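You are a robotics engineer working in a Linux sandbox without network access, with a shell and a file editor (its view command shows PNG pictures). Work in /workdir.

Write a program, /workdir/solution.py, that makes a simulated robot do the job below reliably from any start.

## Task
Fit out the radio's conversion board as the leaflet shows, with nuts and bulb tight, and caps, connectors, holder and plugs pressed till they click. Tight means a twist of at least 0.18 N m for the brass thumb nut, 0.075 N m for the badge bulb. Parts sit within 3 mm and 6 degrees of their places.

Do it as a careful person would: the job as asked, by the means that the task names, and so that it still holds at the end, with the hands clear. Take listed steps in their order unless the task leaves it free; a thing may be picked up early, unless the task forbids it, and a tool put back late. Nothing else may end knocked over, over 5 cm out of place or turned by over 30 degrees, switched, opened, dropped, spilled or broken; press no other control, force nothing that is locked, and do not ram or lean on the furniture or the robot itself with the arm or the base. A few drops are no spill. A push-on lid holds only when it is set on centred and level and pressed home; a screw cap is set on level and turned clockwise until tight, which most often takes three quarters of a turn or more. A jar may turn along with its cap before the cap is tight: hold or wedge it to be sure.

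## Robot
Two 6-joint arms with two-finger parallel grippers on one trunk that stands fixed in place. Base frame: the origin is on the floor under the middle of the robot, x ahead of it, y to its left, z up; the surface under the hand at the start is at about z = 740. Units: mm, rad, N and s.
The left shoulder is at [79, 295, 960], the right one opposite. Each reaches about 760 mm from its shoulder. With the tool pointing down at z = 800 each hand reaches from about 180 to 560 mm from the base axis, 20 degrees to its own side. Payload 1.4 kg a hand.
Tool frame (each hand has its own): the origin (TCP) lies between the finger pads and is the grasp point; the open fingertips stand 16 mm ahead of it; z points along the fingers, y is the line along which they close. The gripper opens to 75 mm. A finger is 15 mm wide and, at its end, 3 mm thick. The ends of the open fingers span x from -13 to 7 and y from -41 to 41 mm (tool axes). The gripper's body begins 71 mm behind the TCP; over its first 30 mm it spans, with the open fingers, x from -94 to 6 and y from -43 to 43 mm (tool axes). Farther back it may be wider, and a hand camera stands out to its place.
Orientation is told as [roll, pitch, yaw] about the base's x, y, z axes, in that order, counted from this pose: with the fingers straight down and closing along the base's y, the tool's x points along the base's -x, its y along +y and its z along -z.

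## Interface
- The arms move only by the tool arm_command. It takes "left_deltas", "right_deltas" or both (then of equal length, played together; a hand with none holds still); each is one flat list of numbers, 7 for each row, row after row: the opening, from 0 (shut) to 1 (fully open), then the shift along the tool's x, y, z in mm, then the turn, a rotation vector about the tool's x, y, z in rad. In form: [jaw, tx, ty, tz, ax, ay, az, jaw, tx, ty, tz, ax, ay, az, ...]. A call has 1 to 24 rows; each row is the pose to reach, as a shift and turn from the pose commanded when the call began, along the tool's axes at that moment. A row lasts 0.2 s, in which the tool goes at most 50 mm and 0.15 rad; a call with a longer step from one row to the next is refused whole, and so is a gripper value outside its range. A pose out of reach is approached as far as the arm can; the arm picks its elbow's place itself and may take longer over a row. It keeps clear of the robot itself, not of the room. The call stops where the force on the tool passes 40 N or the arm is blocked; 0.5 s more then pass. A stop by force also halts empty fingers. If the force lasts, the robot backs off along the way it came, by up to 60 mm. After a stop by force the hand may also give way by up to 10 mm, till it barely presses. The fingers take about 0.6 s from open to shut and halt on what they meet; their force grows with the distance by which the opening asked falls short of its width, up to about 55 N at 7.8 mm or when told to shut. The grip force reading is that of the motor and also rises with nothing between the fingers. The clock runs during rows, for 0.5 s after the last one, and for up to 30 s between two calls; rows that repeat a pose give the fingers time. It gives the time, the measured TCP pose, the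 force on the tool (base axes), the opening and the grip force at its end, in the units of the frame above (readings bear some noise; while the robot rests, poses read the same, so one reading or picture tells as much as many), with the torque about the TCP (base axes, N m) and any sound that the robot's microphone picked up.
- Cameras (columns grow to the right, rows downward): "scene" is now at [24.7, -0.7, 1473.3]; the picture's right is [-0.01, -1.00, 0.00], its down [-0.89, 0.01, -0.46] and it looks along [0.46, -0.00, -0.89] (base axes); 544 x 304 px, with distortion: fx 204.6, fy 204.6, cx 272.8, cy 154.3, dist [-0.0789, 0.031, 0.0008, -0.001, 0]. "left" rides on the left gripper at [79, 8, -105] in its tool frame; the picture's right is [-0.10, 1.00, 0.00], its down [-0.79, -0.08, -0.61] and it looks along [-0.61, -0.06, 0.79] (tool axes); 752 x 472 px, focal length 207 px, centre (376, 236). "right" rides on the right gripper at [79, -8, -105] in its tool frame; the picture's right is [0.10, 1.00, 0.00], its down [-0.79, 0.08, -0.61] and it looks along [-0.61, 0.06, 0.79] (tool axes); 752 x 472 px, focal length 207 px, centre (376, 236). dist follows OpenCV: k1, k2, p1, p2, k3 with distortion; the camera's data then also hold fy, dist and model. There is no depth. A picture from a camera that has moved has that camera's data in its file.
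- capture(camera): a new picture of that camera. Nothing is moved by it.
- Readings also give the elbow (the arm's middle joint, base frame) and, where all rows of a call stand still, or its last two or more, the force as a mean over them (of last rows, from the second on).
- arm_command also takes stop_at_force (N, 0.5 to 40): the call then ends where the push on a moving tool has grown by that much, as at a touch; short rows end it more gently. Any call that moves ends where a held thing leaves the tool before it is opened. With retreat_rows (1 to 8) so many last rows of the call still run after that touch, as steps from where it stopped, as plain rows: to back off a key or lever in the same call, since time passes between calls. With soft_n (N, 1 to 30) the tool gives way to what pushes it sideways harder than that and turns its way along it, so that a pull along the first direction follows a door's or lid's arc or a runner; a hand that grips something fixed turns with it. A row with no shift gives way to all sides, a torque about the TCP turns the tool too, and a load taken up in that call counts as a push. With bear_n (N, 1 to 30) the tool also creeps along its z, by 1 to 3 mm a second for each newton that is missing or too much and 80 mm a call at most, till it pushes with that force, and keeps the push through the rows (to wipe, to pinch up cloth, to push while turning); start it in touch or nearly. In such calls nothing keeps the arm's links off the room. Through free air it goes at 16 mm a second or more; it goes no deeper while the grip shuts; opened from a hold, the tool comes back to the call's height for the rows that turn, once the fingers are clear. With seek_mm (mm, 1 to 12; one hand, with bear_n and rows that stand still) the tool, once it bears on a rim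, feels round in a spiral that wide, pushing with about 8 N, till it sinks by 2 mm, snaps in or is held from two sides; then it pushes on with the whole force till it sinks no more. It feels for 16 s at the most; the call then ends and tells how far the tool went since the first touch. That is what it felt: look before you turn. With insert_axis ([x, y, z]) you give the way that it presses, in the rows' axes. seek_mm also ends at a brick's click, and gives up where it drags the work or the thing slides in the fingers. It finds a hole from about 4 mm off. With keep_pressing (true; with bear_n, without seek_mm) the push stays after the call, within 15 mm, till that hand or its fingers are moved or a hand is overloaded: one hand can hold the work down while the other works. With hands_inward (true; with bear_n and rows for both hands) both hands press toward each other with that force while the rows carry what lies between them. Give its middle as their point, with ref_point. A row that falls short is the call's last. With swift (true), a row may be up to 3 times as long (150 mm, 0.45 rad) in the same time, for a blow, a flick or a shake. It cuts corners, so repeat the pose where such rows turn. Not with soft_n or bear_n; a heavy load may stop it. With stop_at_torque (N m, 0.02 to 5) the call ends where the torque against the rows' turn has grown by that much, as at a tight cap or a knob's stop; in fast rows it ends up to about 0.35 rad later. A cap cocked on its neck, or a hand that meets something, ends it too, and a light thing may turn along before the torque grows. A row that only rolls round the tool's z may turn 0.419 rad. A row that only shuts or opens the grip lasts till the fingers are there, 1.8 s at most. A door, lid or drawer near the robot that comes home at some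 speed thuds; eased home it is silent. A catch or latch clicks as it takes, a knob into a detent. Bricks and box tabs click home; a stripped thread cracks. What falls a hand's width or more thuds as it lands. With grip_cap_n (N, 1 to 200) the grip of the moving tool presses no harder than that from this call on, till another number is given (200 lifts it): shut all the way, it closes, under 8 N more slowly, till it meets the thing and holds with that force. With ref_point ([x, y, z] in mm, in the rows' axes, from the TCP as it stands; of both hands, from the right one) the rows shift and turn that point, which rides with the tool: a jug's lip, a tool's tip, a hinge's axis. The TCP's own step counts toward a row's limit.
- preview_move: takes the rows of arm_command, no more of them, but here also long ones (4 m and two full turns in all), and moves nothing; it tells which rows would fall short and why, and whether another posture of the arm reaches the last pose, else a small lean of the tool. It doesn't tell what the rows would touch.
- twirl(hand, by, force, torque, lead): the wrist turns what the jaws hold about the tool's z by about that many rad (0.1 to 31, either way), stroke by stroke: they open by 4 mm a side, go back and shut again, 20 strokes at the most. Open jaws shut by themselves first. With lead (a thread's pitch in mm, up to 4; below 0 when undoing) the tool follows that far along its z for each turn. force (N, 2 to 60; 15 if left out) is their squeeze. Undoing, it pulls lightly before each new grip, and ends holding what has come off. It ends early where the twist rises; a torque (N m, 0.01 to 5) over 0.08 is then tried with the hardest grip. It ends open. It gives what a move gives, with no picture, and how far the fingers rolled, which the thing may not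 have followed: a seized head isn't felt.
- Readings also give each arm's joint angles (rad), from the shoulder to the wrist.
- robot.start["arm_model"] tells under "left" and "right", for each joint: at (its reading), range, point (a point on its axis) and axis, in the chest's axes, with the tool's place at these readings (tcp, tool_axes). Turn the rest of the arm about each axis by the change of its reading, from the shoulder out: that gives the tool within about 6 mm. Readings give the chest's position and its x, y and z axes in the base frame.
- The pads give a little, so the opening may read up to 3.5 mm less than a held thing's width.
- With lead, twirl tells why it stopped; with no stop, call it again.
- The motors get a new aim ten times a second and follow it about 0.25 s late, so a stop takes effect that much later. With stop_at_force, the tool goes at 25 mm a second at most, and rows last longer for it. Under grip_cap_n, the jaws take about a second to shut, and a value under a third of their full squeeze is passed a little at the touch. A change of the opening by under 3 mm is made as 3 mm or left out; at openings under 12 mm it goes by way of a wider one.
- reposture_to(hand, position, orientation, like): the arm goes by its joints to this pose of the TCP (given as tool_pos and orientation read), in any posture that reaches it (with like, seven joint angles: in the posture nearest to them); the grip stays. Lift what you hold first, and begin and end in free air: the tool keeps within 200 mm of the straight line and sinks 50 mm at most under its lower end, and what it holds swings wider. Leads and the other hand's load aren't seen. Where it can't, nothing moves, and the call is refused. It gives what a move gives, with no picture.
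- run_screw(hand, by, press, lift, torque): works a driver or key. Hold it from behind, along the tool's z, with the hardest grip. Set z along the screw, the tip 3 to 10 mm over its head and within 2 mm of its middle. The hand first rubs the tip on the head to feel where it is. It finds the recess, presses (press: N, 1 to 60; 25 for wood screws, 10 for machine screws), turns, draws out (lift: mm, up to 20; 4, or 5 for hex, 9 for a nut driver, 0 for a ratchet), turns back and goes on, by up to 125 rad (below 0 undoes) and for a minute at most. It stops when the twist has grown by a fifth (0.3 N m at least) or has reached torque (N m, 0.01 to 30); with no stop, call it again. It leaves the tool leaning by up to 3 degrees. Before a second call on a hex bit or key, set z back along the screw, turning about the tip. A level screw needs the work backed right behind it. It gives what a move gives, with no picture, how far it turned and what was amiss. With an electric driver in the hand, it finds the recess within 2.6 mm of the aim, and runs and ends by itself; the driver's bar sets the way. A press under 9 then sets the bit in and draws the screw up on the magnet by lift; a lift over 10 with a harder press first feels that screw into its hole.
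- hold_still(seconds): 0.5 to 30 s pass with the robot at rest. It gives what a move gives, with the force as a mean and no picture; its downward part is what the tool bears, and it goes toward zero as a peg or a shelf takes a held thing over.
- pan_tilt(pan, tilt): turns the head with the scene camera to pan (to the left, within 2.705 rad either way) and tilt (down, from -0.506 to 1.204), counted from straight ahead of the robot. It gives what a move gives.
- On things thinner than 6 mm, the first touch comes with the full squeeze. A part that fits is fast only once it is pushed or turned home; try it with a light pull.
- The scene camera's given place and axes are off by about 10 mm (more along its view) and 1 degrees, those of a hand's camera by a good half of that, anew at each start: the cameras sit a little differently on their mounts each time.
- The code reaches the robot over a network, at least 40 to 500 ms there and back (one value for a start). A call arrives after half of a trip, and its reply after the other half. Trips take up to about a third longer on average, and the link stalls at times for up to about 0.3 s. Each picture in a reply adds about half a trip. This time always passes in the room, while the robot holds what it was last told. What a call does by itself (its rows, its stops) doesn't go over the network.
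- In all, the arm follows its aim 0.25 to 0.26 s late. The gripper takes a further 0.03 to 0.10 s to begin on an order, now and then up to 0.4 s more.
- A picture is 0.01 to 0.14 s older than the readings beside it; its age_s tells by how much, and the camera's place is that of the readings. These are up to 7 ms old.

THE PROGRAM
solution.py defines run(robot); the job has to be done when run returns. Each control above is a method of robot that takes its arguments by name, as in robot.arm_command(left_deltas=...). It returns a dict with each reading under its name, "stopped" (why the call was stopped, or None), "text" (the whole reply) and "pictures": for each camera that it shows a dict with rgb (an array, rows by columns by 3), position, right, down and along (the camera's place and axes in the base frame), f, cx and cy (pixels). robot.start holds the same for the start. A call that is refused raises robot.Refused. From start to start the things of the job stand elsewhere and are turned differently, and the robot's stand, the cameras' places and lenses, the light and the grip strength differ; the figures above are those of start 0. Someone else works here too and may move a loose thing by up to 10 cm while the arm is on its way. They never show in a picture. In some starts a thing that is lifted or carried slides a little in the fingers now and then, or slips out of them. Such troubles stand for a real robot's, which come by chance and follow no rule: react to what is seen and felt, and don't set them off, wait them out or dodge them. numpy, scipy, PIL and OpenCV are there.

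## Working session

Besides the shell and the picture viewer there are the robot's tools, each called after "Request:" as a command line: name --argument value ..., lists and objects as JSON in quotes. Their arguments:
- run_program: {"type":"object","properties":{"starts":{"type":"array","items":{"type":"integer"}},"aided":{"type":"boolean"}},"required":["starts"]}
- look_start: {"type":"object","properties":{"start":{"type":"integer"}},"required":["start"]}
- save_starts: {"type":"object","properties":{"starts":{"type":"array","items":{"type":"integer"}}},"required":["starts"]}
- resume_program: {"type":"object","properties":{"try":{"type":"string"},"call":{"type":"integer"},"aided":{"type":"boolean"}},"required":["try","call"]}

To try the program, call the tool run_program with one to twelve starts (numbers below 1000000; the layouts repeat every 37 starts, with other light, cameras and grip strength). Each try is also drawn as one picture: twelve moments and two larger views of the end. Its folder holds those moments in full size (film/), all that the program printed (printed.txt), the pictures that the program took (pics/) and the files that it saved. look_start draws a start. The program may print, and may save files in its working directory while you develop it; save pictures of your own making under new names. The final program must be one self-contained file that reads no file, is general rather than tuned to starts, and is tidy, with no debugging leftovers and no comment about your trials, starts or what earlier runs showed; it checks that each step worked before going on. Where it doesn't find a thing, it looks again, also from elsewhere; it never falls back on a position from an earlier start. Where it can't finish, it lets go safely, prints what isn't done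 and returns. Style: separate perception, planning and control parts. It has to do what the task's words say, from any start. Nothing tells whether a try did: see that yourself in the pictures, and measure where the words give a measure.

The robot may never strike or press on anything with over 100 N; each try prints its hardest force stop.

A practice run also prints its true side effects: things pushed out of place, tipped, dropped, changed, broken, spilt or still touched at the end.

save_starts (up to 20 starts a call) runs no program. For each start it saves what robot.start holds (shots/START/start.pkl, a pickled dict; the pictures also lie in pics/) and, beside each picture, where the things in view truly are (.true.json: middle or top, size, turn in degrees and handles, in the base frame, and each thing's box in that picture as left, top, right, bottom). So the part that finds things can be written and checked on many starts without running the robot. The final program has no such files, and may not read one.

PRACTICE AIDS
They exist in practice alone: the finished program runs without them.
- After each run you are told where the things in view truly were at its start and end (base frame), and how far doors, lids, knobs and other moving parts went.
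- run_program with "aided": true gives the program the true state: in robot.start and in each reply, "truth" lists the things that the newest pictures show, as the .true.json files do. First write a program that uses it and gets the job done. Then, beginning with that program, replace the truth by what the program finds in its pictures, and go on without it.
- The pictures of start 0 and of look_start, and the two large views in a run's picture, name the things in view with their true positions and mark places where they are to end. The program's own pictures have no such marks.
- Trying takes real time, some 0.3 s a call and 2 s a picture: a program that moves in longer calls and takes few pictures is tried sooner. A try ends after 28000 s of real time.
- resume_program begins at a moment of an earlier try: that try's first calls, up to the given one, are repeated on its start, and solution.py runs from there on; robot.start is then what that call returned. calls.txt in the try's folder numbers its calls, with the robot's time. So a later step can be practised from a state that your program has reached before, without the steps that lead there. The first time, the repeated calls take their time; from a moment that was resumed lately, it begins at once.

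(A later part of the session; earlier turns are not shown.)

```bash
cd /workdir; cat src/f_planning.py
```

```text
# ======================================================================================
# Planning
# ======================================================================================

class Trouble(Exception):
    """A step did not go as planned; it may be tried again."""


YAWS, TILTS = np.arange(24) * 15 * DEG, np.arange(-60, 71, 5) * DEG
PICK_PLAY, RELEASE_PLAY, STROKE_PLAY = 14.0, 7.0, 10.0  # how much wider than the part the fingers open
STROKE_STEP = 7.5 * DEG


@dataclass
class Grasps:
    """All ways to hold a kind: the tool's pose in the part's frame, width and cost."""
    tool: np.ndarray
    width: np.ndarray
    cost: np.ndarray


@cache
def grasps_of(kind):
    found = []
    for grip in kind.grips:
        balls = gripper_balls(grip.width + RELEASE_PLAY)
        for depth in np.arange(grip.depth, 14.1, 2)[:3]:
            for yaw in (np.array([0, 180]) + 90 * (grip.axis == "x")) * DEG:
                R = tool_axes(yaw, np.arange(-180, 180, 5) * DEG)
                tools = pose(R, grip.point - depth * R[:, :, 2])
                room = np.min([s.distance(apply(tools, balls[:, :3])) - balls[:, 3]
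                               for s in kind.solids if s.bulky], axis=(0, 2))
                cost = 0.04 * (depth - grip.depth) + 0.005 * abs(grip.point[0])
                found += [(tool, grip.width, cost) for tool in tools[room > 1]]
    return Grasps(*map(np.array, zip(*found)))


def spins(kind, M):
    """The poses in which a thing is the same as at M."""
    turns = kind.turns or (len(YAWS) if abs(M[2, 2]) > 0.7 else 1)
    return M @ pose(rot("z", np.arange(turns) * 2 * np.pi / turns))


def aligned(kind, M, like):
    """Of the poses in which a thing is the same as at M, the one next to `like`."""
    R = M[:3, :3].T @ like[:3, :3]
    spin = np.arctan2(R[1, 0] - R[0, 1], R[0, 0] + R[1, 1])
    if kind.turns:
        spin = np.round(spin * kind.turns / (2 * np.pi)) * 2 * np.pi / kind.turns
    return M @ pose(rot("z", spin))


def tilt_of(R):
    return np.arctan2(-R[..., 2, 0], -R[..., 2, 2])


def lowest(tools, balls):
    return (tools[..., 2, :3] @ balls[:, :3].T - balls[:, 3]).min(-1) + tools[..., 2, 3]


def line(A, B, step=12.0):
    """Poses on the straight way from A to B, without A."""
    move = untwist(B @ inv(A), A[:3, 3])
    n = int(max(norm(move[:3]), 200 * norm(move[3:])) / step) + 1
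    return np.array([twist(move * (i + 1) / n, A[:3, 3]) @ A for i in range(n)])


@dataclass
class Leg:
    """One pick and place; `start` and `end` are poses of the part, `grasp` the tool's in it."""
    arm: Arm
    grasp: np.ndarray
    width: float
    start: np.ndarray
    end: np.ndarray
    final: bool
    cost: float


class RimSearch:
    """Where an opening lies from where it was seen, given the spots at which it was missed."""
    SPOTS = np.mgrid[-5:5.1:0.5, -5:5.1:0.5].reshape(2, -1).T

    def __init__(self, capture):
        self.capture, self.aim = capture, np.zeros(2)
        self.odds = np.exp(-0.5 * (norm(self.SPOTS, axis=1) / 1.4) ** 2)

    def _catches(self, at):
        return np.exp(-(norm(self.SPOTS - at, axis=-1) / self.capture) ** 3)

    def missed(self, at):
        self.odds *= 1 - 0.85 * self._catches(at)
        self.aim = self.SPOTS[(self._catches(self.SPOTS[:, None]) @ self.odds).argmax()]


class Planner:
    """Finds grasps, regrasps, viewpoints and paths in a scene."""
    FAR = 20.0      # clearances are not told apart beyond this

    def __init__(self, scene):
        self.scene, self.arms = scene, list(scene.arms.values())
        self.dice, self.doubt = np.random.default_rng(0), 0.0

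    def blur(self, shape):
        """Noise for costs, so that a way which has failed is not taken again and again."""
        return self.doubt * self.dice.random(shape)

    # ---- what the arms can do

    def clearance(self, tools, balls, but=()):
        """For each tool pose, how far the balls that it carries stay from all things."""
        centres = apply(tools, balls[:, :3])
        room = np.minimum((TRUNK.distance(centres) - balls[:, 3]).min(1), self.FAR)
        near = np.nonzero(centres[..., 2] - balls[:, 3] < TABLE + 105 + self.FAR)
        tall = np.nonzero(centres[..., 0] > self.scene.leaflet.pose[0, 3] - 80)
        for thing in self.scene.things:
            if thing in but or isinstance(thing.parent, Arm):
                continue
            which, ball = tall if thing.kind is LEAFLET else near
            points, radii = centres[which, ball], balls[ball, 3]
            close = (abs(points - thing.middle).max(1) < thing.kind.radius + radii + self.FAR)
            points, radii, which = apply(inv(thing.pose), points[close]), radii[close], which[close]
            for solid in thing.kind.solids:
                close = np.maximum(solid.low - points, points - solid.high).max(1) < radii + self.FAR
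                if solid.bulky and close.any():
                    np.minimum.at(room, which[close], solid.distance(points[close]) - radii[close])
        return room

    def costs(self, tools, gap, lift=0.0, but=(), margin=1.5, floor=TABLE + 1.0):
        """How awkward each tool pose is for either arm; infinite where it cannot be taken."""
        balls = gripper_balls(gap)
        room = np.array([np.minimum(arm.reach(tools)[1], arm.reach(shifted(tools, lift * UP))[1])
                         for arm in self.arms])
        usable = (room.max(0) > 0.04) & (lowest(tools, balls) > floor)
        free = np.zeros(len(tools))
        free[usable] = self.clearance(tools[usable], balls, but)
        cost = 0.4 * np.exp(-np.maximum(room, 0) / 0.1) + 0.6 * np.exp(-np.maximum(free - margin, 0) / 2.5)
        return np.where((room > 0.04) & (free > margin), cost, np.inf)

    def can_take(self, arm, tool, width, thing):
        """Whether the arm reaches a pose with the thing, and its fingers have room there."""
        return arm.reach(tool)[1] > -0.01 and self.clearance(tool[None], gripper_balls(width), [thing])[0] > -2

    # ---- getting a part from where it lies to its place

    def _holds(self, thing, poses, play, lift, tilt_cost):
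        """For each arm and grasp the least cost over some poses of the part, and which has it."""
        grasps = grasps_of(thing.kind)
        tools = poses[:, None] @ grasps.tool
        cost = np.full((2,) + tools.shape[:2], np.inf)
        level = (abs(tools[..., 2, 1]) < 0.2) & (abs(tilt_of(tools)) < TILTS[-1])
        for width in set(grasps.width):
            some = level & (grasps.width == width)
            cost[:, some] = np.maximum(*[self.costs(tools[some], width + p, lift, [thing]) for p in (0, play)])
        cost += tilt_cost * (tilt_of(tools) / (45 * DEG)) ** 2
        return cost.min(1), cost.argmin(1)

    def free_spots(self, thing):
        """Places on the bare mat with room for the thing, spread over the bench."""
        scene = self.scene
        bare = scene.mat.copy()
        points = np.dstack([scene.CELLS, np.full(bare.shape, TABLE)])
        for other in scene.things:
            local = apply(inv(other.pose), points + (other.middle[2] - TABLE) * UP)
            bare &= np.maximum(other.kind.low - local, local - other.kind.high).max(-1) > 3
        bare &= abs(scene.CELLS[..., 1] - scene.board.pose[1, 3]) < 440
        if thing.kind is PLUG:
            bare &= norm(points - scene.cord_end, axis=-1) < 210
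        room = ndimage.distance_transform_edt(np.pad(bare, 1))[1:-1, 1:-1] * scene.CELL
        spots = []
        while room.max() > thing.kind.radius + 14:
            spots.append(scene.CELLS[np.unravel_index(room.argmax(), room.shape)])
            room[norm(scene.CELLS - spots[-1], axis=-1) < 50] = 0
        return np.reshape(spots, (-1, 2))

    @staticmethod
    def _layings(kind):
        """Axes in which a part may be let go on the mat, with the rest that it then takes."""
        rests = [R for R in kind.rests if R is kind.rests[0] or R is UPRIGHT]
        layings = [(R, k, 0.0) for k, R in enumerate(rests)]
        for lean in np.arange(5 * DEG, kind.self_righting + 0.01, 5 * DEG) * (len(rests) - 1):
            layings += [(rot(grip.axis, way * lean), 1, 0.5 * (lean / kind.self_righting) ** 2)
                        for grip in kind.grips for way in (1, -1) if lean]
        return len(rests), *map(np.array, zip(*layings))

    def _stopovers(self, thing, spots, axes):
        """The cost of holding the part on the mat, by arm, spot, laying, yaw and grasp."""
        kind, grasps = thing.kind, grasps_of(thing.kind)
        tools = kind.resting(axes, (0, 0))[:, None] @ grasps.tool
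        gap = grasps.width.max() + PICK_PLAY
        usable = ((abs(tools[..., 2, 1]) < 0.01) & (abs(tilt_of(tools)) < 61 * DEG)
                  & (lowest(tools, gripper_balls(gap)) > TABLE + 1))
        height = np.median(tools[usable][:, 2, 3])
        grid = pose(tool_axes(YAWS[:, None], TILTS), np.c_[spots, np.full(len(spots), height)][:, None, None])
        table = self.costs(grid.reshape(-1, 4, 4), gap, 30, [thing], margin=3 + kind.radius / 4, floor=0)
        table = table.reshape((2,) + grid.shape[:3]).astype("f4") + 0.1 * TILTS.astype("f4") ** 2
        yaw = np.round(np.arctan2(-tools[..., 0, 1], tools[..., 1, 1]) / YAWS[1]).astype(int)
        tilt = abs(tilt_of(tools)[..., None] - TILTS).argmin(-1)
        cost = table[:, :, (yaw[:, None] + np.arange(len(YAWS))[:, None]) % len(YAWS), tilt[:, None]]
        return cost + np.where(usable, 0, np.inf).astype("f4")[:, None]

    def next_leg(self, thing, goal, spots):
        """The first leg of the cheapest way to the goal, over regrasps at the spots if need be."""
        kind, grasps = thing.kind, grasps_of(thing.kind)
        starts, goals = spins(kind, squared(thing)), spins(kind, goal)
        pick, start = self._holds(thing, starts, PICK_PLAY, 30, 0.1)
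        put, end = self._holds(thing, goals, RELEASE_PLAY, kind.entry + 12, kind.tilt_cost)
        own = 1 + grasps.cost + self.blur(pick.shape)
        onward = put
        if (pick + own + put).min() > 2.3 and len(spots):
            rests, axes, settles, risk = self._layings(kind)
            stop = self._stopovers(thing, spots, axes)
            for _ in range(3):
                value = (stop[:, :, :rests] + (own + onward).astype("f4")[:, None, None, None]).min((0, 4))
                if not kind.turns:
                    upright = axes[:rests, 2, 2] > 0.9
                    value[:, upright] = value[:, upright].min(-1, keepdims=True)
                via = stop + (value[:, settles] + risk[:, None]).astype("f4")[..., None]
                onward = np.minimum(put, via.min((1, 2, 3)))
        total = pick + own + onward
        a, g = np.unravel_index(total.argmin(), total.shape)
        if np.isinf(total[a, g]):
            raise Trouble(f"no way to take the {kind.name} to its place")
        final = put[a, g] <= onward[a, g]
        if final:
            there = goals[end[a, g]]
        else:
            spot, laying, yaw = np.unravel_index(via[a, ..., g].argmin(), via.shape[1:4])
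            there = kind.resting(rot("z", YAWS[yaw]) @ axes[laying], spots[spot])
        return Leg(self.arms[a], grasps.tool[g], grasps.width[g],
                   starts[start[a, g]], there, final, total[a, g])

    # ---- working on a part that is in its place

    def stroke(self, thing, seat):
        """An arm, the tool's poses in the seat's frame for one clockwise stroke, and the width."""
        grasps = grasps_of(thing.kind)
        tilts = tilt_of(grasps.tool)
        some = np.flatnonzero((abs(tilts) < 61 * DEG) & (grasps.tool[:, 1, 1] > 0.9))
        tools = pose(rot("z", -np.arange(0, 2 * np.pi - 0.01, STROKE_STEP)))[:, None] @ grasps.tool[some]
        width = grasps.width[0]
        cost = np.maximum(*[self.costs(seat @ tools.reshape(-1, 4, 4), width + play, 12, [thing])
                            for play in (0, STROKE_PLAY)]).reshape((2,) + tools.shape[:2])
        own = grasps.cost[some] + 0.5 * tilts[some] ** 2 + self.blur((2, 1, len(some)))
        best = np.inf, None
        for steps in (18, 15, 12, 9, 7, 5, 3, 2):
            total = sum(np.roll(cost, -k, 1) for k in range(steps + 1)) / (steps + 1) + own + 8 / steps
            a, first, g = np.unravel_index(total.argmin(), total.shape)
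            if total[a, first, g] < best[0]:
                best = total[a, first, g], (self.arms[a], np.roll(tools[:, g], -first, 0)[:steps + 1], width)
        if best[1] is None:
            raise Trouble(f"no way to turn the {thing.kind.name}")
        return best[1]

    def poke(self, thing, seat):
        """An arm, the tool's pose in the seat's frame with its shut fingers on top of the part,
        and the point of the tool that touches."""
        R = tool_axes(YAWS[:, None], TILTS).reshape(-1, 3, 3)
        tips = np.array([(FINGER_FRONT, 0, FINGER[0, 0]), (FINGER[0, 1], 0, FINGER[0, 0])])
        points = np.exp(-(R[:, 2] @ tips.T)) @ tips / np.exp(-(R[:, 2] @ tips.T)).sum(1, keepdims=True)
        tools = pose(R, thing.kind.high[2] * UP - (R @ points[..., None])[..., 0])
        cost = self.costs(seat @ tools, 0, 30, [thing]) + tilt_of(R) ** 2 + self.blur((2, len(R)))
        a, k = np.unravel_index(cost.argmin(), cost.shape)
        if np.isinf(cost[a, k]):
            raise Trouble(f"no way to press on the {thing.kind.name}")
        return self.arms[a], tools[k], points[k]

    # ---- looking and travelling

    def viewpoint(self, point, distance, arm=None, sight=-UP):
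        """An arm and a tool pose from which its camera sees the point along about `sight`."""
        rays = unit(np.array([(x, 0, 1) for x in (-0.3, -0.1, 0.12)]))
        R = tool_axes(YAWS[:, None], np.arange(-20, 51, 10) * DEG).reshape(-1, 1, 3, 3)
        reaches = np.array([1, 1.15, 1.35, 1.7, 2.2])[:, None, None]
        looks = (R @ rays[..., None])[..., 0] + 0 * reaches[..., None]
        tools = pose(R, point - looks * distance * reaches[..., None] - R @ CAMERA_AT).reshape(-1, 4, 4)
        cost = self.costs(tools, FULL_GAP, margin=12, floor=TABLE + 25)
        cost += (1.5 * np.log(reaches) + 1.5 * (1 - looks @ sight) + 0.15 * (rays[:, 0] + 0.3)).ravel()
        cost += self.blur(cost.shape)
        for row, other in zip(cost, self.arms):
            row += 0.06 * norm(other.reach(tools)[0] - other.q, axis=1) + (np.inf if arm not in (None, other) else 0)
        bodies = [t.body for t in self.scene.things if norm(t.middle - point) > 5]
        for index in np.argsort(cost, axis=None)[:200]:
            a, k = np.unravel_index(index, cost.shape)
            if np.isinf(cost[a, k]):
                break
            eye = apply(tools[k], CAMERA_AT)
            if cast(eye, unit(point - eye)[None], bodies)[0][0] > norm(point - eye) - 12:
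                return self.arms[a], tools[k]
        raise Trouble("no viewpoint")

    @staticmethod
    def raised(arm, M, balls, level):
        """M lifted till all balls are over the level, and drawn into reach if need be."""
        return arm.within_reach(shifted(M, max(level - lowest(M, balls), 0) * UP))

    def path(self, arm, target, balls):
        """Readings that lead the tool up, across over everything, and down to the target."""
        here = arm.pose
        for level in TABLE + np.array([45, 75, 110, 150, 200, 260]):
            tops = [self.raised(arm, M, balls, level) for M in (here, target)]
            if arm.reach(np.array(tops))[1].min() < 0:
                continue
            q0, q1 = (arm.joints_for(top) for top in tops)
            across = np.linspace(q0, q1, int(abs(q1 - q0).max() / 0.03) + 2)[1:]
            tools = np.array([arm.pose_at(q) for q in across])
            ends = self.clearance(np.array([here, target]), balls).min()
            if (lowest(tools, balls).min() > TABLE + 40
                    and self.clearance(tools, balls).min() > (14 if level < TABLE + 150 else min(ends, 8) - 1)):
                up, down = line(here, tops[0]), line(tops[1], target)
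                return [*map(arm.joints_for, up), *across, *map(arm.joints_for, down)]
        raise Trouble("no free path")


def squared(thing):
    """The pose of a thing with its small errors of lean taken out."""
    M = settled(thing.kind, thing.pose)
    return shifted(M, thing.middle - apply(M, thing.kind.middle))
```

```bash
cd /workdir; cat src/h_skills.py src/i_job.py
```

```text
# ======================================================================================
# Control: handling parts
# ======================================================================================

class Fitter:
    """Looks, picks, lays, sets in, presses and screws with either hand."""

    def __init__(self, robot):
        self.robot, self.scene = robot, Scene(robot.start)
        self.planner = Planner(self.scene)
        self.hands = {arm: Hand(robot, self.scene, arm) for arm in self.scene.arms.values()}
        self.finger_views = dict.fromkeys(self.hands, 0)

    # ---- travelling and looking

    def park(self, hand):
        if not hand.parked:
            hand.jaw = 1.0
            hand.follow(self.planner.path(hand.arm, hand.parking, hand.balls))
            hand.parked = True

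    def travel(self, hand, target):
        for other in self.hands.values():
            if other is not hand:
                self.park(other)
        hand.follow(self.planner.path(hand.arm, target, hand.balls))

    def come_over(self, hand, target):
        """Goes to target(), a pose on the board, after a look from above the board's fittings."""
        for _ in range(3):
            meant = target()
            self.travel(hand, self.planner.raised(hand.arm, meant, hand.balls, TABLE + STUD_TOP + 10))
            view = hand.look()
            seen = self.scene.track_board(view)
            if hand.held:
                self.scene.track_held(view, hand.held)
            if seen is False:
                raise Trouble("the board is not where it was")
            if norm(target()[:3, 3] - meant[:3, 3]) < 8:
                return hand.glide(target(), 0.4)
        raise Trouble("the board does not keep still")

    def observe(self, point, distance, arm=None, sight=-UP):
        arm, tool = self.planner.viewpoint(point, distance, arm, sight)
        hand = self.hands[arm]
        hand.jaw = 1.0
        self.travel(hand, tool)
        view = hand.look()
        if self.finger_views[arm] < 4:
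            self.finger_views[arm] += bool(self.scene.track_fingers(view))
        return view

    def views_of(self, thing):
        """Pictures of a thing: first from where a hand is, then from two sides."""
        hand = min(self.hands.values(), key=lambda h: norm(h.arm.pose[:3, 3] - thing.middle))
        yield hand.look()
        for side in (1, -1):
            yield self.observe(thing.middle, 110 + 1.5 * thing.kind.radius, sight=unit(np.array([0.3, 0.5 * side, -1])))

    def find_board(self):
        for hand in self.hands.values():
            hand.follow([hand.arm.reach(hand.parking)[0]])
            hand.parked = True
        for pan, tilt in ((0, 1.0), (0.15, 0.85), (-0.15, 1.15)):
            self.robot.pan_tilt(pan=pan, tilt=tilt)
            if self.scene.overview(self.robot.capture(camera="scene")["pictures"]["scene"]):
                return
        raise Trouble("the board is not to be seen")

    def _outlooks(self, arm):
        return self.scene.board.pose[:3, 3] + np.array(
            [(-130, 100, 0), (-90, 280, 0), (80, 280, 0), (-60, 400, 0)]) * (1, arm.side, 1)

    def explore(self):
        """Looks over the board and the whole mat with both hands."""
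        scene = self.scene
        for arm in self.hands:
            for attempt in range(5):
                sight = unit(np.array([0.35, 0.5 * arm.side * (-1) ** attempt, -1]))
                if scene.track_board(self.observe(scene.board.middle, 270, arm, sight)) and attempt:
                    break
            for point in self._outlooks(arm):
                scene.survey(self.observe(point, 270, arm))

    def search(self, kind, near):
        """Looks from `near` outward till a loose thing of the kind is found."""
        around = near * (1, 1, 0) + TABLE * UP + np.array([(0, 0, 0), (-70, 0, 0), (40, 70, 0), (40, -70, 0)])
        farther = np.vstack([*map(self._outlooks, self.hands), self.scene.board.pose[:3, 3]])
        for point in [*around, *sorted(farther, key=lambda p: norm(p - near))]:
            with suppress(Trouble):
                self.scene.survey(self.observe(point, 180 if norm(point - near) < 100 else 250))
            if self.scene.loose(kind):
                return
        raise Trouble(f"no {kind.name} is to be found")

    def inspect(self, thing):
        """Takes a close look from above, to be sure which way round a small part lies."""
        for distance in (100, 85):
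            if thing.known and thing.grain > 0.62:
                self.scene.survey(self.observe(thing.middle, distance), 1.0)
        if not thing.known:
            raise Trouble(f"the {thing.kind.name} is not where it was")

    # ---- taking and leaving

    def pick(self, thing, leg):
        scene, hand, kind = self.scene, self.hands[leg.arm], thing.kind

        def grasp():
            return aligned(kind, squared(thing), leg.start) @ leg.grasp

        hand.jaw = (leg.width + PICK_PLAY) / FULL_GAP
        self.travel(hand, shifted(grasp(), 30 * UP))
        view = hand.look()
        scene.track_board(view)
        if not scene.track(view, thing):
            thing.known = False
            scene.survey(view)
            raise Trouble(f"the {kind.name} is not where it was")
        hand.glide(shifted(grasp(), 16 * UP))
        hand.glide(shifted(grasp(), 0.5 * UP), 0.25)
        scene.track(hand.look(), thing)
        hand.settle(grasp(), tolerance=1.4)
        hand.close(kind.squeeze)
        leg.start = aligned(kind, squared(thing), leg.start)
        thing.hand_to(hand.arm)
        hand.held, hand.leg = thing, leg
        self._centre_in_fingers(hand)
        hand.rise(25)
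        if not hand.grips(leg.width):
            raise Trouble(f"the {kind.name} is not held right")
        scene.track_held(hand.look(), thing)
        return hand

    @staticmethod
    def _centre_in_fingers(hand):
        thing, tool = hand.held, hand.arm.pose
        thing.loosen([0.4, 3, 0.4, 5 * DEG, 1 * DEG, 5 * DEG], tool[:3, :3])
        thing.constrain(tool @ inv(hand.leg.grasp), [99, 0.1, 99, 0.4 * DEG, 99, 0.4 * DEG], tool[:3, :3], hand.arm)

    @staticmethod
    def let_go(hand, host=None):
        hand.held.hand_to(host)
        hand.held = None
        hand.open(hand.arm.gap + RELEASE_PLAY + 1.5)
        hand.rise(30)

    def lay(self, hand, where):
        """Sets the held part down at a pose on the mat, and sees how it comes to rest."""
        scene, thing = self.scene, hand.held

        def tool(height):
            level = where @ hand.leg.grasp
            part = level @ thing.local
            M = shifted(level, apply(where, thing.kind.middle) - apply(part, thing.kind.middle))
            under = min(apply(M @ thing.local, thing.kind.corners)[:, 2].min(), lowest(M, gripper_balls(hand.arm.gap)))
            return shifted(M, (height + scene.floor_under(M[:3, 3]) - under) * UP)

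        self.travel(hand, tool(20))
        view = hand.look()
        scene.track_board(view)
        scene.track_held(view, thing)
        hand.glide(tool(4), 0.25)
        hand.glide(tool(0.3), 0.1)
        self.let_go(hand)
        thing.put(settled(thing.kind, thing.pose, scene.floor_under(thing.middle)),
                  [3, 3, 0.2, 0.6 * DEG, 0.6 * DEG, 6 * DEG])
        view = hand.look()
        if not scene.track(view, thing):
            thing.known = False
            scene.survey(view)

    def recover(self):
        """Gets both hands empty and clear, whatever went wrong."""
        for hand in self.hands.values():
            if hand.held and hand.arm.gap > 4:
                with suppress(Trouble):
                    hand.rise(hand.held.kind.entry + 8, 0.2)
                    self.lay(hand, hand.leg.start)
            if hand.held:
                hand.held.forget()
                hand.held = None
            if not hand.parked:
                with suppress(Trouble):
                    hand.open(max(hand.arm.gap + RELEASE_PLAY, 20))
                    hand.glide(self.planner.raised(hand.arm, hand.arm.pose, hand.balls, TABLE + 50), 0.3)

    # ---- fitting

    def set_in(self, hand, place):
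        """Lowers the held part into its place and lets go; tells whether it clicked. Where it
        lands on the rim, it is lifted and tried again where the opening most likely is."""
        thing, kind, search = hand.held, place.kind, RimSearch(place.kind.capture)

        def tool(height):
            return shifted(aligned(kind, place.pose, hand.leg.end), np.r_[search.aim, height]) @ inv(thing.local)

        def offset():
            return thing.pose[:3, 3] - place.pose[:3, 3]

        self.come_over(hand, lambda: tool(kind.entry + 12))
        self._sight(hand, place)
        for _ in range(12):
            if not self.planner.can_take(hand.arm, tool(kind.stop), hand.leg.width, thing):
                raise Trouble(f"the {kind.name} cannot be set in as it is held")
            hand.glide(tool(kind.entry + 3), 0.15)
            self._sight(hand, place)
            hand.settle(tool(kind.entry + 3), thing.local[:3, 3])
            clicks, probe = hand.clicks, max(kind.entry - 8, kind.stop - 3)
            hand.glide(tool(probe), 0.12, 0)
            if offset()[2] < kind.entry - min(5, 0.4 * kind.entry):
                if probe > kind.stop - 1:
                    hand.glide(tool(kind.stop - 1.5), 0.15, 0)
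                if kind.clicks and hand.clicks == clicks:
                    hand.press(thing.local[:3, 3])
                self._sight(hand, place)
                if hand.clicks > clicks or offset()[2] < kind.stop + 2.5:
                    place.part = thing
                    self.let_go(hand, place.host)
                    return hand.clicks > clicks
            search.missed(offset()[:2])
            hand.glide(shifted(hand.arm.pose, (kind.entry + 7 - offset()[2]) * UP), 0.2, 0)
        raise Trouble(f"the {kind.name} does not go in")

    def _sight(self, hand, place):
        """Sees where the held part and its place are."""
        scene, view = self.scene, hand.look()
        seen = scene.track_board(view)
        for thing in scene.things:
            if thing.parent is scene.board and (thing.kind is AMP or thing is place.host):
                thing.loosen([0.15, 0.15, 0, 0, 0, 0.1 * DEG])
                seen = scene.track(view, thing) or seen
        if seen is False:
            raise Trouble("the board is not where it was")
        if not hand.grips(hand.leg.width):
            raise Trouble(f"the {place.kind.name} has slipped")
        scene.track_held(view, hand.held)

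    def press_home(self, place):
        """Presses a part that stands in its place with the shut fingertips; True on a click."""
        thing = place.part
        arm, poke, point = self.planner.poke(thing, place.pose)
        hand = self.hands[arm]

        def tool(height):
            return shifted(place.pose @ poke, (thing.pose[2, 3] - place.pose[2, 3] + height) * UP)

        self.travel(hand, tool(30))
        hand.close(20)
        self.come_over(hand, lambda: tool(12))
        self.scene.track(hand.look(), thing)
        hand.settle(tool(4), point)
        clicks = hand.clicks
        hand.glide(tool(-2), 0.1, 0)
        clicked = hand.clicks > clicks or hand.press(point)
        hand.rise(25)
        return clicked

    def screw(self, place, turns):
        """Turns a part clockwise, stroke by stroke; True if it is tight within so many turns."""
        scene, thing, thread = self.scene, place.part, place.kind.thread
        arm, stroke, width = self.planner.stroke(thing, place.pose)
        hand, sweep = self.hands[arm], (len(stroke) - 1) * STROKE_STEP / (2 * np.pi)

        def tools(height=0.0):
            return shifted(place.pose @ stroke, (place.height + height) * UP)

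        hand.jaw = (width + STROKE_PLAY) / FULL_GAP
        self.come_over(hand, lambda: tools(20)[0])
        goal, stops = place.turns + turns, 0
        for n in count():
            if n % 4 == 0:
                scene.track_board(hand.look())
                hand.glide(tools(3 if n else 8)[0], 0.2)
                hand.settle(tools()[0], tolerance=1.4)
            hand.close(thread.squeeze)
            if not hand.grips(width):
                raise Trouble(f"the {thing.kind.name} is not between the fingers")
            stopped = hand.trace(tools(-0.7)[1:], 0.4 if stops else 1.0, stop_at_torque=thread.stop)
            reached = int(norm(tools()[:, :3, :3] - arm.pose[:3, :3], axis=(1, 2)).argmin())
            place.turns += sweep * reached / (len(stroke) - 1)
            stops = stops + 1 if stopped else 0
            hand.open(width + STROKE_PLAY)
            tight = stops >= 2 and reached <= 2 or stops >= 4
            if tight or place.turns >= goal and not stops:
                hand.rise(25)
                return tight
            hand.trace(tools()[reached::-1], 1.1)


# ======================================================================================
# The job
# ======================================================================================

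@dataclass(eq=False)
class Place:
    """Where the leaflet wants a part: on the board, or on the part in another place."""
    kind: Kind
    on: object
    at: tuple
    part: Thing = None
    turns: float = 0.0      # how far the part has been screwed in
    fast: bool = False      # clicked home or screwed tight

    @property
    def host(self):
        return self.on.part if isinstance(self.on, Place) else self.on

    @property
    def pose(self):
        return self.host.pose @ pose(p=self.at)

    @property
    def height(self):
        """How far over its seat the part should stand by now."""
        thread = self.kind.thread
        return max(thread.start - self.turns * thread.pitch, 0) if thread else 0.0

    @property
    def done(self):
        return self.part is not None and (self.fast or not (self.kind.clicks or self.kind.thread))


def leaflet_steps(board):
    amp, holder = Place(AMP, board, (*AMP_AT, BOARD_TOP + 14)), Place(HOLDER, board, (*SEAT_AT, 16))
    posts = [AMP_AT + xy for xy in AMP_HOLES]
    return [*[Place(SPACER, board, (*xy, BOARD_TOP)) for xy in posts], amp,
            *[Place(CAP, board, (*xy, BOARD_TOP + 14 + PCB)) for xy in posts],
            *[Place(TERMINAL, amp, (*xy, PCB)) for xy in SOCKETS_AT],
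            Place(SUPPLY, board, (*TRAY_AT, BOARD_TOP)), Place(BAR, board, (*TRAY_AT, BOARD_TOP + 32)),
            *[Place(NUT, board, (*xy, BOARD_TOP + 44)) for xy in STUDS_AT],
            Place(PLUG, amp, (*JACK_AT, 4)),
            *[Place(LEVER, board, (*xy, BOARD_TOP)) for xy in CLIPS_AT],
            holder, Place(BULB, holder, (0, 0, 27))]


class Job:
    """Works through the leaflet."""
    TRIES = 8

    def __init__(self, robot):
        self.fitter = Fitter(robot)
        self.scene, self.planner = self.fitter.scene, self.fitter.planner
        self.places = leaflet_steps(self.scene.board)

    def attempt(self, action, *args):
        """Does a step; after trouble, gets the hands clear and tries it another way."""
        for n in range(self.TRIES):
            self.planner.doubt = 0.15 * n
            try:
                return action(*args)
            except Trouble:
                self.fitter.recover()
                if n == self.TRIES - 1:
                    raise

    def choose(self, place):
        """A loose part for the place; it is looked for if none is known."""
        kind, scene = place.kind, self.scene
        if not scene.loose(kind):
            lost = [t.middle for t in scene.parts if t.kind is kind and not t.known]
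            self.fitter.search(kind, scene.cord_end if kind is PLUG else [*lost, place.pose[:3, 3]][0])
        return min(scene.loose(kind),
                   key=lambda t: norm(t.middle - place.pose[:3, 3]) / 1000 + 2 * self.planner.blur(()))

    def fetch(self, place):
        """Gives a hand that holds a part as the place needs it."""
        thing = self.choose(place)
        for _ in range(5):
            if thing.kind in (CAP, TERMINAL):
                self.fitter.inspect(thing)
            leg = self.planner.next_leg(thing, place.pose, self.planner.free_spots(thing))
            hand = self.fitter.pick(thing, leg)
            if leg.final:
                return hand
            self.fitter.lay(hand, leg.end)
            if not thing.loose:
                thing = self.choose(place)
        raise Trouble(f"the {place.kind.name} cannot be turned the right way")

    def confirm(self, place):
        """Checks by sight that the part stands in its place."""
        thing, kind, scene = place.part, place.kind, self.scene
        for view in self.fitter.views_of(thing):
            scene.track_board(view)
            seat = shifted(aligned(kind, place.pose, thing.pose), place.height * UP)
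            thing.put(seat, [1, 1, 2, DEG, DEG, DEG], place.host)
            seen = scene.track(view, thing, share=0.4)
            if seen and abs(thing.middle - apply(seat, kind.middle)).max() < 2.8 or place.fast:
                return
        place.part, place.turns = None, 0.0
        thing.forget()
        raise Trouble(f"the {kind.name} is not in its place")

    def fit(self, place):
        if place.part is None:
            place.fast = self.fitter.set_in(self.fetch(place), place)
        self.confirm(place)
        if place.kind.clicks and not place.fast:
            place.fast = self.fitter.press_home(place)
            if not place.fast:
                raise Trouble(f"the {place.kind.name} does not click")

    def run_down(self, place):
        """Screws a nut down to just over the bar, which would tip if it were clamped at one end."""
        thread = place.kind.thread
        self.fitter.screw(place, (thread.start - 1.3) / thread.pitch - place.turns)

    def tighten(self, place):
        thread = place.kind.thread
        place.fast = self.fitter.screw(place, thread.start / thread.pitch + 3)
        if not place.fast:
            raise Trouble(f"the {place.kind.name} does not get tight")

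    def steps(self):
        nuts = [p for p in self.places if p.kind is NUT]
        for place in self.places:
            yield self.fit, place
            if place is nuts[0]:
                yield self.run_down, place
            elif place.kind.thread:
                yield self.tighten, place
            if place is nuts[1]:
                yield from ((self.tighten, nut) for nut in nuts)

    def run(self):
        try:
            self.attempt(self.fitter.find_board)
            self.attempt(self.fitter.explore)
            for action, place in self.steps():
                self.attempt(action, place)
        except Trouble as trouble:
            print(f"Stopped: {trouble}.")
        for hand in self.fitter.hands.values():
            with suppress(Trouble):
                self.fitter.park(hand)
        left = [place.kind.name for place in self.places if not place.done]
        print(f"Not done: {', '.join(left)}." if left else "The board is fitted out.")


def run(robot):
    Job(robot).run()
```

```bash
cd /workdir; cat dev/harness.py; cat dev/lg.sh; cat dev/sv.py; cat solution.py; cat build.sh; ls dev runs
```

```text
"""dev wrapper: logging, checkpoints"""
import sys,os,time,pickle,inspect
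sys.path.insert(0,'/workdir/dev')
import prog,pk
from prog import *
np.set_printoptions(precision=2,suppress=True,linewidth=200)
LOG=open('log.txt','w',buffering=1)
def log(*a): print(*a,file=LOG)
class Rob:
    IS_ROBOT=1
    def __init__(s,robot,n=0): s.r=robot; s.n=n; s.start=robot.start; s.Refused=robot.Refused; s.last=robot.start; s.recs=[]
    def __getattr__(s,name):
        def f(**kw):
            who=[fr.function for fr in inspect.stack(0)[1:11] if fr.function not in('_send','w','run','f','follow','trace','attempt','_listen','act')]
            try: r=getattr(s.r,name)(**kw)
            except s.Refused as e: s.n+=1; log(s.n,name,'REFUSED',e); raise
            s.n+=1; s.last=r; h='left' if 'left_deltas' in kw or kw.get('hand')=='left' else 'right'
            if name in('arm_command','twirl'):
                extra=[l for l in r['text'].split('\n') if not l.startswith(('left_','right_','chest','head','clock','left joints','right joints'))]
                log(s.n,f"{r['clock']:.0f}s",h[0],'<'.join(who[:3]),len(kw.get(h+'_deltas',[]))//7,np.array(r[h+'_tool_pos']),'F',np.array(r.get(h+'_mean force',r[h+'_force'])),'M',np.array(r[h+'_moment']),'gap',r[h+'_finger_gap'],r[h+'_grip_force'],*extra)
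            else: log(s.n,name,kw,'<'.join(who[1:4]))
            if 'truth' in r: s.truth=r['truth']
            return r
        return f
def wrap(cls,name,after):
    g=getattr(cls,name)
    def w(*a,**k):
        r=g(*a,**k); after(r,*a,**k); return r
    setattr(cls,name,w)
D=np.array([1,1,1,1/DEG,1/DEG,1/DEG])
LASTFIT=[None]
wrap(Scene,'measure',lambda r,*a,**k: LASTFIT.__setitem__(0,r[0]))
def _tr(r,sc,v,t,*a,**k):
    f=LASTFIT[0]; LASTFIT[0]=None
    if inspect.stack(0)[2].function not in('survey','_settle'): log('      track',t.kind.name,r,f and (f.count,round(float(f.share),2),round(float(f.surprise),1),f.move*D))
wrap(Scene,'track',_tr)
def _look(v,h):
    v.n=h.robot.n; h.robot.view=v
    os.makedirs('st',exist_ok=True)
    pickle.dump(dict(cam=v.camera,arm=h.arm.name,tool=h.arm.pose,gap=h.arm.gap,things=[(t.kind.name,t.pose,isinstance(t.parent,Arm)) for t in h.scene.things],f=v.f,c=v.centre),open(f'st/{v.n}.pkl','wb'))
    cv2.imwrite(f'st/{v.n}.jpg',(np.exp(v.log)-20).clip(0,255).astype('u1')[...,::-1],[cv2.IMWRITE_JPEG_QUALITY,97,cv2.IMWRITE_JPEG_SAMPLING_FACTOR,cv2.IMWRITE_JPEG_SAMPLING_FACTOR_444])
wrap(Hand,'look',_look)
def desc(T): return f'yaw {np.arctan2(-T[0,1],T[1,1])/DEG:.0f} tilt {tilt_of(T)/DEG:.0f}'
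wrap(Planner,'next_leg',lambda l,p,t,*a,**k: log('  LEG',t.kind.name,t.middle.round(),l.arm.name,f'cost {l.cost:.1f}',desc(l.start@l.grasp),'->',desc(l.end@l.grasp),'final' if l.final else l.end[:3,3].round(),'width',l.width))
def ck(job,rob): pk.save(job,f'ck{rob.n}.pkl'); log('CHECKPOINT',rob.n)
def resume(robot,path):
    rob=Rob(robot,int(path.split('ck')[-1].split('.')[0])); return pk.load('/workdir/runs/'+path,rob),rob


CUR=[None]
def where(place,th): return untwist(inv(aligned(th.kind,place.pose,th.pose))@th.pose)*D
def _wh(r,h,*a,**k):
    p=CUR[0]
    if p is not None and h.held is not None and h.held.kind is p.kind and norm(h.held.pose[:3,3]-p.pose[:3,3])<45: log('      at',where(p,h.held))
wrap(Hand,'_send',_wh)
wrap(Fitter,'_sight',lambda r,f,h,p: log('      seen',where(p,h.held),'slid',untwist(h.held.local@h.leg.grasp,h.held.local[:3,3])*D))
wrap(RimSearch,'missed',lambda r,s,at: (log('   MISSED',at,'next',s.aim),STAT.append('m')))
wrap(Job,'confirm',lambda r,j,p: log('   RESTS',where(p,p.part)))
wrap(Planner,'stroke',lambda r,*a: log('  STROKE',r[0].name,len(r[1]),desc(a[2]@r[1][0])))
wrap(Fitter,'screw',lambda r,f,p,n: (log('   SCREWED',r,round(p.turns,2)),STAT.append(f'{p.turns:.2f}')))
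wrap(Fitter,'press_home',lambda r,f,p: (log('   POKED',r),STAT.append(f'poke{r:d}')))
wrap(Fitter,'lay',lambda *a: STAT.append('l'))
wrap(Fitter,'search',lambda *a: STAT.append('s'))
STAT=[]; SUM=open('sum.txt','w',buffering=1)
_att=Job.attempt
def attempt(job,action,*args):
    rob=job.fitter.robot; p=args[0] if args else None; CUR[0]=p; name=action.__name__+(f' {job.places.index(p)} {p.kind.name}' if p else ''); n0=rob.n; STAT.clear()
    log('STEP',name)
    def act(*a):
        try: return action(*a)
        except Trouble as t: log('   TROUBLE',t); STAT.append(f'[{rob.n}: {str(t)[:70]}]'); raise
    try: return _att(job,act,*args)
    finally:
        print(name,n0,*STAT,file=SUM); ck(job,rob)
Job.attempt=attempt
def start(): return int(os.getcwd().split('start')[-1])
def do(job,which,first=True):
    try:
        if first: job.attempt(job.fitter.find_board); job.attempt(job.fitter.explore); log('missing',[k.name for k in job.scene.missing()])
        for action,p in job.steps():
            if job.places.index(p) in which and not (p.done and not p.kind.thread): job.attempt(action,p)
    except Trouble as t: print('stopped',t)
    for h in job.fitter.hands.values(): job.fitter.park(h)
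    print('cpu',round(time.process_time()),file=SUM)
#!/bin/bash
# lg.sh RUN from to : compact log between two call numbers
awk -v a=$2 -v b=$3 '/^[0-9]+ /{n=$1} n>=a&&n<=b' /workdir/runs/$1*/log.txt | grep -v "^[0-9]* capture" | sed -E 's/array\(//; s/ +/ /g; s/<fit\b//; s/<set_in//; s/, +/ /g; s/ M \[[^]]*\]/ /;s/\[ /[/g' | cut -c1-${4:-150}
"""sv.py RUN n n n ... [span] : crops round the TCP, plain and with the believed edges"""
import sys,pickle,glob
from prog import *
from vw import grid,gam
import pk
def load(run,n):
    d=glob.glob(f'/workdir/runs/{run}*')[0]; s=pickle.load(open(f'{d}/st/{n}.pkl','rb')); im=cv2.imread(f'{d}/st/{n}.jpg')
    v=View.__new__(View); v.camera,v.dist,v.f,v.centre,v.size=s['cam'],None,s['f'],s['c'],np.array(im.shape[1::-1]); v.log=log_colour(im[...,::-1]); return s,im,v
def panel(run,n,span=44,size=330,at=None,dots=True):
    s,im,v=load(run,n); bodies=[(pk.KN[k].solids,M) for k,M,h in s['things']]; g=gripper_bodies(s['tool'],s['gap'])
    c=v.project(apply(s['tool'],(0,0,12)) if at is None else at); z=size/(2*span)
    A=np.array([[-z,0,size/2+z*(c[0]-.5)],[0,-z,size/2+z*(c[1]-.5)]]); a=gam(cv2.warpAffine(im,A,(size,size),flags=cv2.INTER_CUBIC),.7); b=a.copy(); al=bodies+g
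    for i in range(len(al)):
        e=Edges.__new__(Edges); e.view=v; P,_=e._visible_points([al[i]]+al[:i]+al[i+1:])
        if len(P):
            for p in (v.project(P)-.5)@A[:,:2].T+A[:,2]: cv2.circle(b,tuple(np.round(p*16).astype(int).tolist()),18,(0,255,255) if i>=len(bodies) else (0,0,255) if s['things'][i][2] else (0,255,0),-1,cv2.LINE_AA,4)
    cv2.putText(a,str(n),(4,16),0,.55,(255,255,255),1); return np.vstack([a,b]) if dots else a
if __name__=='__main__':
    a=sys.argv[2:]; span=[float(x[1:]) for x in a if x[0]=='s'] or [44]; ns=[x for x in a if x.isdigit()]
    cv2.imwrite('/workdir/v/a.png',grid([panel(sys.argv[1],n,span[0],dots='p' not in a) for n in ns],4))
import sys; sys.path.insert(0,'/workdir/dev')
from harness import *
def run(robot):
    do(Job(Rob(robot)),[(0,1,2,3,4,5,9,10,11,15),(11,12,13,14),(16,17,18,19)][start()//37])
#!/bin/bash
cd /workdir && cat src/?_*.py > dev/prog.py
dev:
__pycache__
b1.pkl
b2.pkl
board0.pkl
cal9.pkl
caps.pkl
dims.py
ed.py
fing.pkl
harness.py
kin.py
lg.sh
obs0.pkl
p1.py
p2.py
p3.py
p4.py
p5.py
p6.py
p7.py
pk.py
prog.py
sc0.pkl
sc1.pkl
sc12.pkl
sc14.pkl
sc17.pkl
sc18.pkl
sc3.pkl
sc4.pkl
sc6.pkl
sc9.pkl
sd.py
self.pkl
sv.py
sz.py
t1.py
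t10.py
t11.py
t12.py
t13.py
t14.py
t15.py
t2.py
t3.py
t4.py
t5.py
t6.py
t7.py
t8.py
t9.py
u1.py
u2.py
u3.py
u4.py
u5.py
vis.py
vw.py
w1.py
w10.py
w11.py
w12.py
w13.py
w14.py
w15.py
w16.py
w17.py
w2.py
w3.py
w4.py
w5.py
w6.py
w7.py
w8.py
w9.py

runs:
002_start1
003_start0
004_start0
005_start0
006_start0
007_start0
008_start0
009_start0
009_start1
009_start12
009_start14
009_start17
009_start18
009_start3
009_start4
009_start6
009_start9
010_start0
010_start1
010_start3
011_start0
012_start0
013_start0
014_start0
015_start0
016_start0
016_start1
017_start0
017_start37
017_start74
018_start37
019_start74
020_start37
021_start37
022_start37
023_start0
023_start37
023_start74
```

```bash
cd /workdir; for r in 023_start0 023_start37 023_start74; do echo == $r; cat runs/$r/sum.txt; ls runs/$r/st | wc -l; done; ls runs/023_start0; cat dev/sd.py dev/vw.py dev/ed.py dev/pk.py
```

```text
== 023_start0
find_board 0
explore 4
fit 0 spacer 30 [33: the spacer is not where it was] m [65: the board is not where it was] l m [102: the board is not where it was] l [114: the spacer is not where it was] m m m [156: the board is not where it was] l
fit 1 spacer 190
fit 2 spacer 216 [244: the spacer is not in its place] [266: move stopped: stopped in row 5 (right hand): the force on the tool pas] l m [297: the spacer cannot be set in as it is held] l m m m m m m m m m m m m [397: the spacer does not go in] l m m m m m m m m m [484: move stopped: stopped in row 5 (right hand): the force on the tool pas] l m m
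fit 3 spacer 527 s
fit 4 amplifier 554 [558: the amplifier is not where it was]
fit 5 cap 587 l
fit 9 terminal block 637 [644: the terminal block is not where it was] m m m m m m m m m m m m [739: the terminal block does not go in] l l
fit 10 terminal block 795 [802: the terminal block is not where it was] s
fit 11 power supply 834 m m
fit 15 plug 870 [872: the plug is not where it was] s m m m m m m m m m m m m [949: the plug does not go in] l m m m m m m m m m m m m [1033: the plug does not go in] l m m m m m m m m m m m m [1111: the plug does not go in] l m m m m m m m m m m m m [1187: the plug does not go in] l m m m m m m m m m m m m [1268: the plug does not go in] l m m m m m m m m m m m m [1352: the plug does not go in] l m m m m m m m m m m m m [1432: the plug does not go in] l
cpu 181
754
== 023_start37
find_board 0
explore 4
fit 11 power supply 30 [50: the board is not where it was] l
fit 12 clamp bar 81
fit 13 thumb nut 103
run_down 13 thumb nut 124 [127: the board is not where it was] [131: the board is not where it was] [135: the board is not where it was] [139: the board is not where it was] [143: the board is not where it was] [147: the board is not where it was] [151: the board is not where it was] [155: the board is not where it was]
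cpu 29
106
== 023_start74
find_board 0
explore 4
fit 16 lever connector 30 m
fit 17 lever connector 61 l m m m m
fit 18 lamp holder 178 m m m m m m m m m m m m [258: the lamp holder does not go in] l m m m m m m m m m m m m [347: the lamp holder does not go in] l m m m m m m m m m m m m [442: the lamp holder does not go in] l m m m m m m m m m m m m [531: the lamp holder does not go in] l m m m m m m m m m m m m [624: the lamp holder does not go in] l m m m m m m m m m m m m [720: the lamp holder does not go in] l m m m m m m m m m m m m [812: the lamp holder does not go in] l m m m m m m m m m m m m [904: the lamp holder does not go in] l
cpu 47
388
calls.txt
ck1443.pkl
ck190.pkl
ck216.pkl
ck30.pkl
ck4.pkl
ck527.pkl
ck554.pkl
ck587.pkl
ck637.pkl
ck795.pkl
ck834.pkl
ck870.pkl
film
film.png
log.txt
pics
printed.txt
solution.py
st
sum.txt
"""sd.py RUN KIND n n ..: refit KIND(+things on it) and draw good/bad dots"""
from sv import *
def refit(run,n,name,off=np.zeros(6),reach=6):
    s,im,v=load(run,n); T=[(pk.KN[k],M,h) for k,M,h in s['things']]; c=[t for t in T if t[0].name.startswith(name)]
    t=min(c,key=lambda t:norm(t[1][:3,3]-s['tool'][:3,3])); mid=apply(t[1],t[0].middle)
    fam=[t]+[u for u in T if u is not t and not u[2] and name=='board' and u[1][2,3]>752 and abs(apply(inv(t[1]),u[1][:3,3])[:2]/(130,95)).max()<1]
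    oth=[(u[0].solids,u[1]) for u in T if not any(u is x for x in fam)]+gripper_bodies(s['tool'],s['gap']); mov=[(u[0].solids,twist(off,mid)@u[1]) for u in fam]
    f=fit_model(v,mov,oth,mid,np.diag([4,4,4,1e-4,1e-4,1e-4]),reach)
    return f,im,v,f and Edges(v,[(a,twist(f.move,mid)@M) for a,M in mov]+oth,2.5)
if __name__=='__main__':
    ims=[]
    for n in sys.argv[3:]:
        f,im,v,e=refit(sys.argv[1],n,sys.argv[2]); y,q=e.peaks(np.zeros(e.count),.75); lo=np.maximum(e.uv.min(0)-12,0); hi=np.minimum(e.uv.max(0)+12,v.size); z=min(660/(hi-lo)[0],430/(hi-lo)[1]); c=(lo+hi)/2
        A=np.array([[-z,0,330+z*(c[0]-.5)],[0,-z,215+z*(c[1]-.5)]]); b=gam(cv2.warpAffine(im,A,(660,430),flags=cv2.INTER_CUBIC),.75)
        for p,yy,qq in zip((e.uv-.5)@A[:,:2].T+A[:,2],y,q): cv2.circle(b,tuple(np.round(p*16).astype(int).tolist()),22,(0,255,0) if qq>.35 and abs(yy)<.9 else (255,0,255) if qq>.35 else (0,0,255),-1,cv2.LINE_AA,4)
        cv2.putText(b,f'{n} {f.share:.2f}',(4,16),0,.55,(255,255,255),1); ims.append(b)
    cv2.imwrite('../v/a.png',grid(ims,2))
import pickle,cv2,numpy as np
from kin import *
def virt(p,P,span,n=360):
    "virtual camera looking at P, span mm wide"
    C=camT(p); d=np.array(P,float)-C[:3,3]; L=np.linalg.norm(d); z=d/L
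    x=-C[:3,0]; x=x-z*(x@z); x/=np.linalg.norm(x); y=np.cross(z,x)
    a=(np.arange(n)-n/2)/n*span/L; X,Y=np.meshgrid(a,a)
    D=(X[...,None]*x+Y[...,None]*y+z)@C[:3,:3]
    return cv2.remap(p['rgb'][...,::-1].copy(),(p['cx']+p['f']*D[...,0]/D[...,2]).astype('f4'),(p['cy']+p['f']*D[...,1]/D[...,2]).astype('f4'),cv2.INTER_CUBIC)
def grid(ims,n):
    ims=list(ims)
    while len(ims)%n: ims.append(ims[0]*0)
    return np.vstack([np.hstack(ims[i:i+n]) for i in range(0,len(ims),n)])
def gam(im,g=0.7): return (255*(im/255.)**g).astype('u1')
def sub(f,*pairs):
    f='/workdir/'+f; s=open(f).read()
    for a,b in pairs:
        assert s.count(a)>=1,(f,a); s=s.replace(a,b)
    open(f,'w').write(s)
import pickle,prog
KN={v.name:v for v in vars(prog).values() if isinstance(v,prog.Kind)}
class P(pickle.Pickler):
    def persistent_id(s,o): return o.name if isinstance(o,prog.Kind) else '#robot' if getattr(type(o),'IS_ROBOT',0) else None
def save(o,f):
    with open(f,'wb') as h: P(h).dump(o)
def load(f,robot=None):
    class U(pickle.Unpickler):
        def persistent_load(s,n): return robot if n=='#robot' else KN[n]
    return U(open(f,'rb')).load()
```

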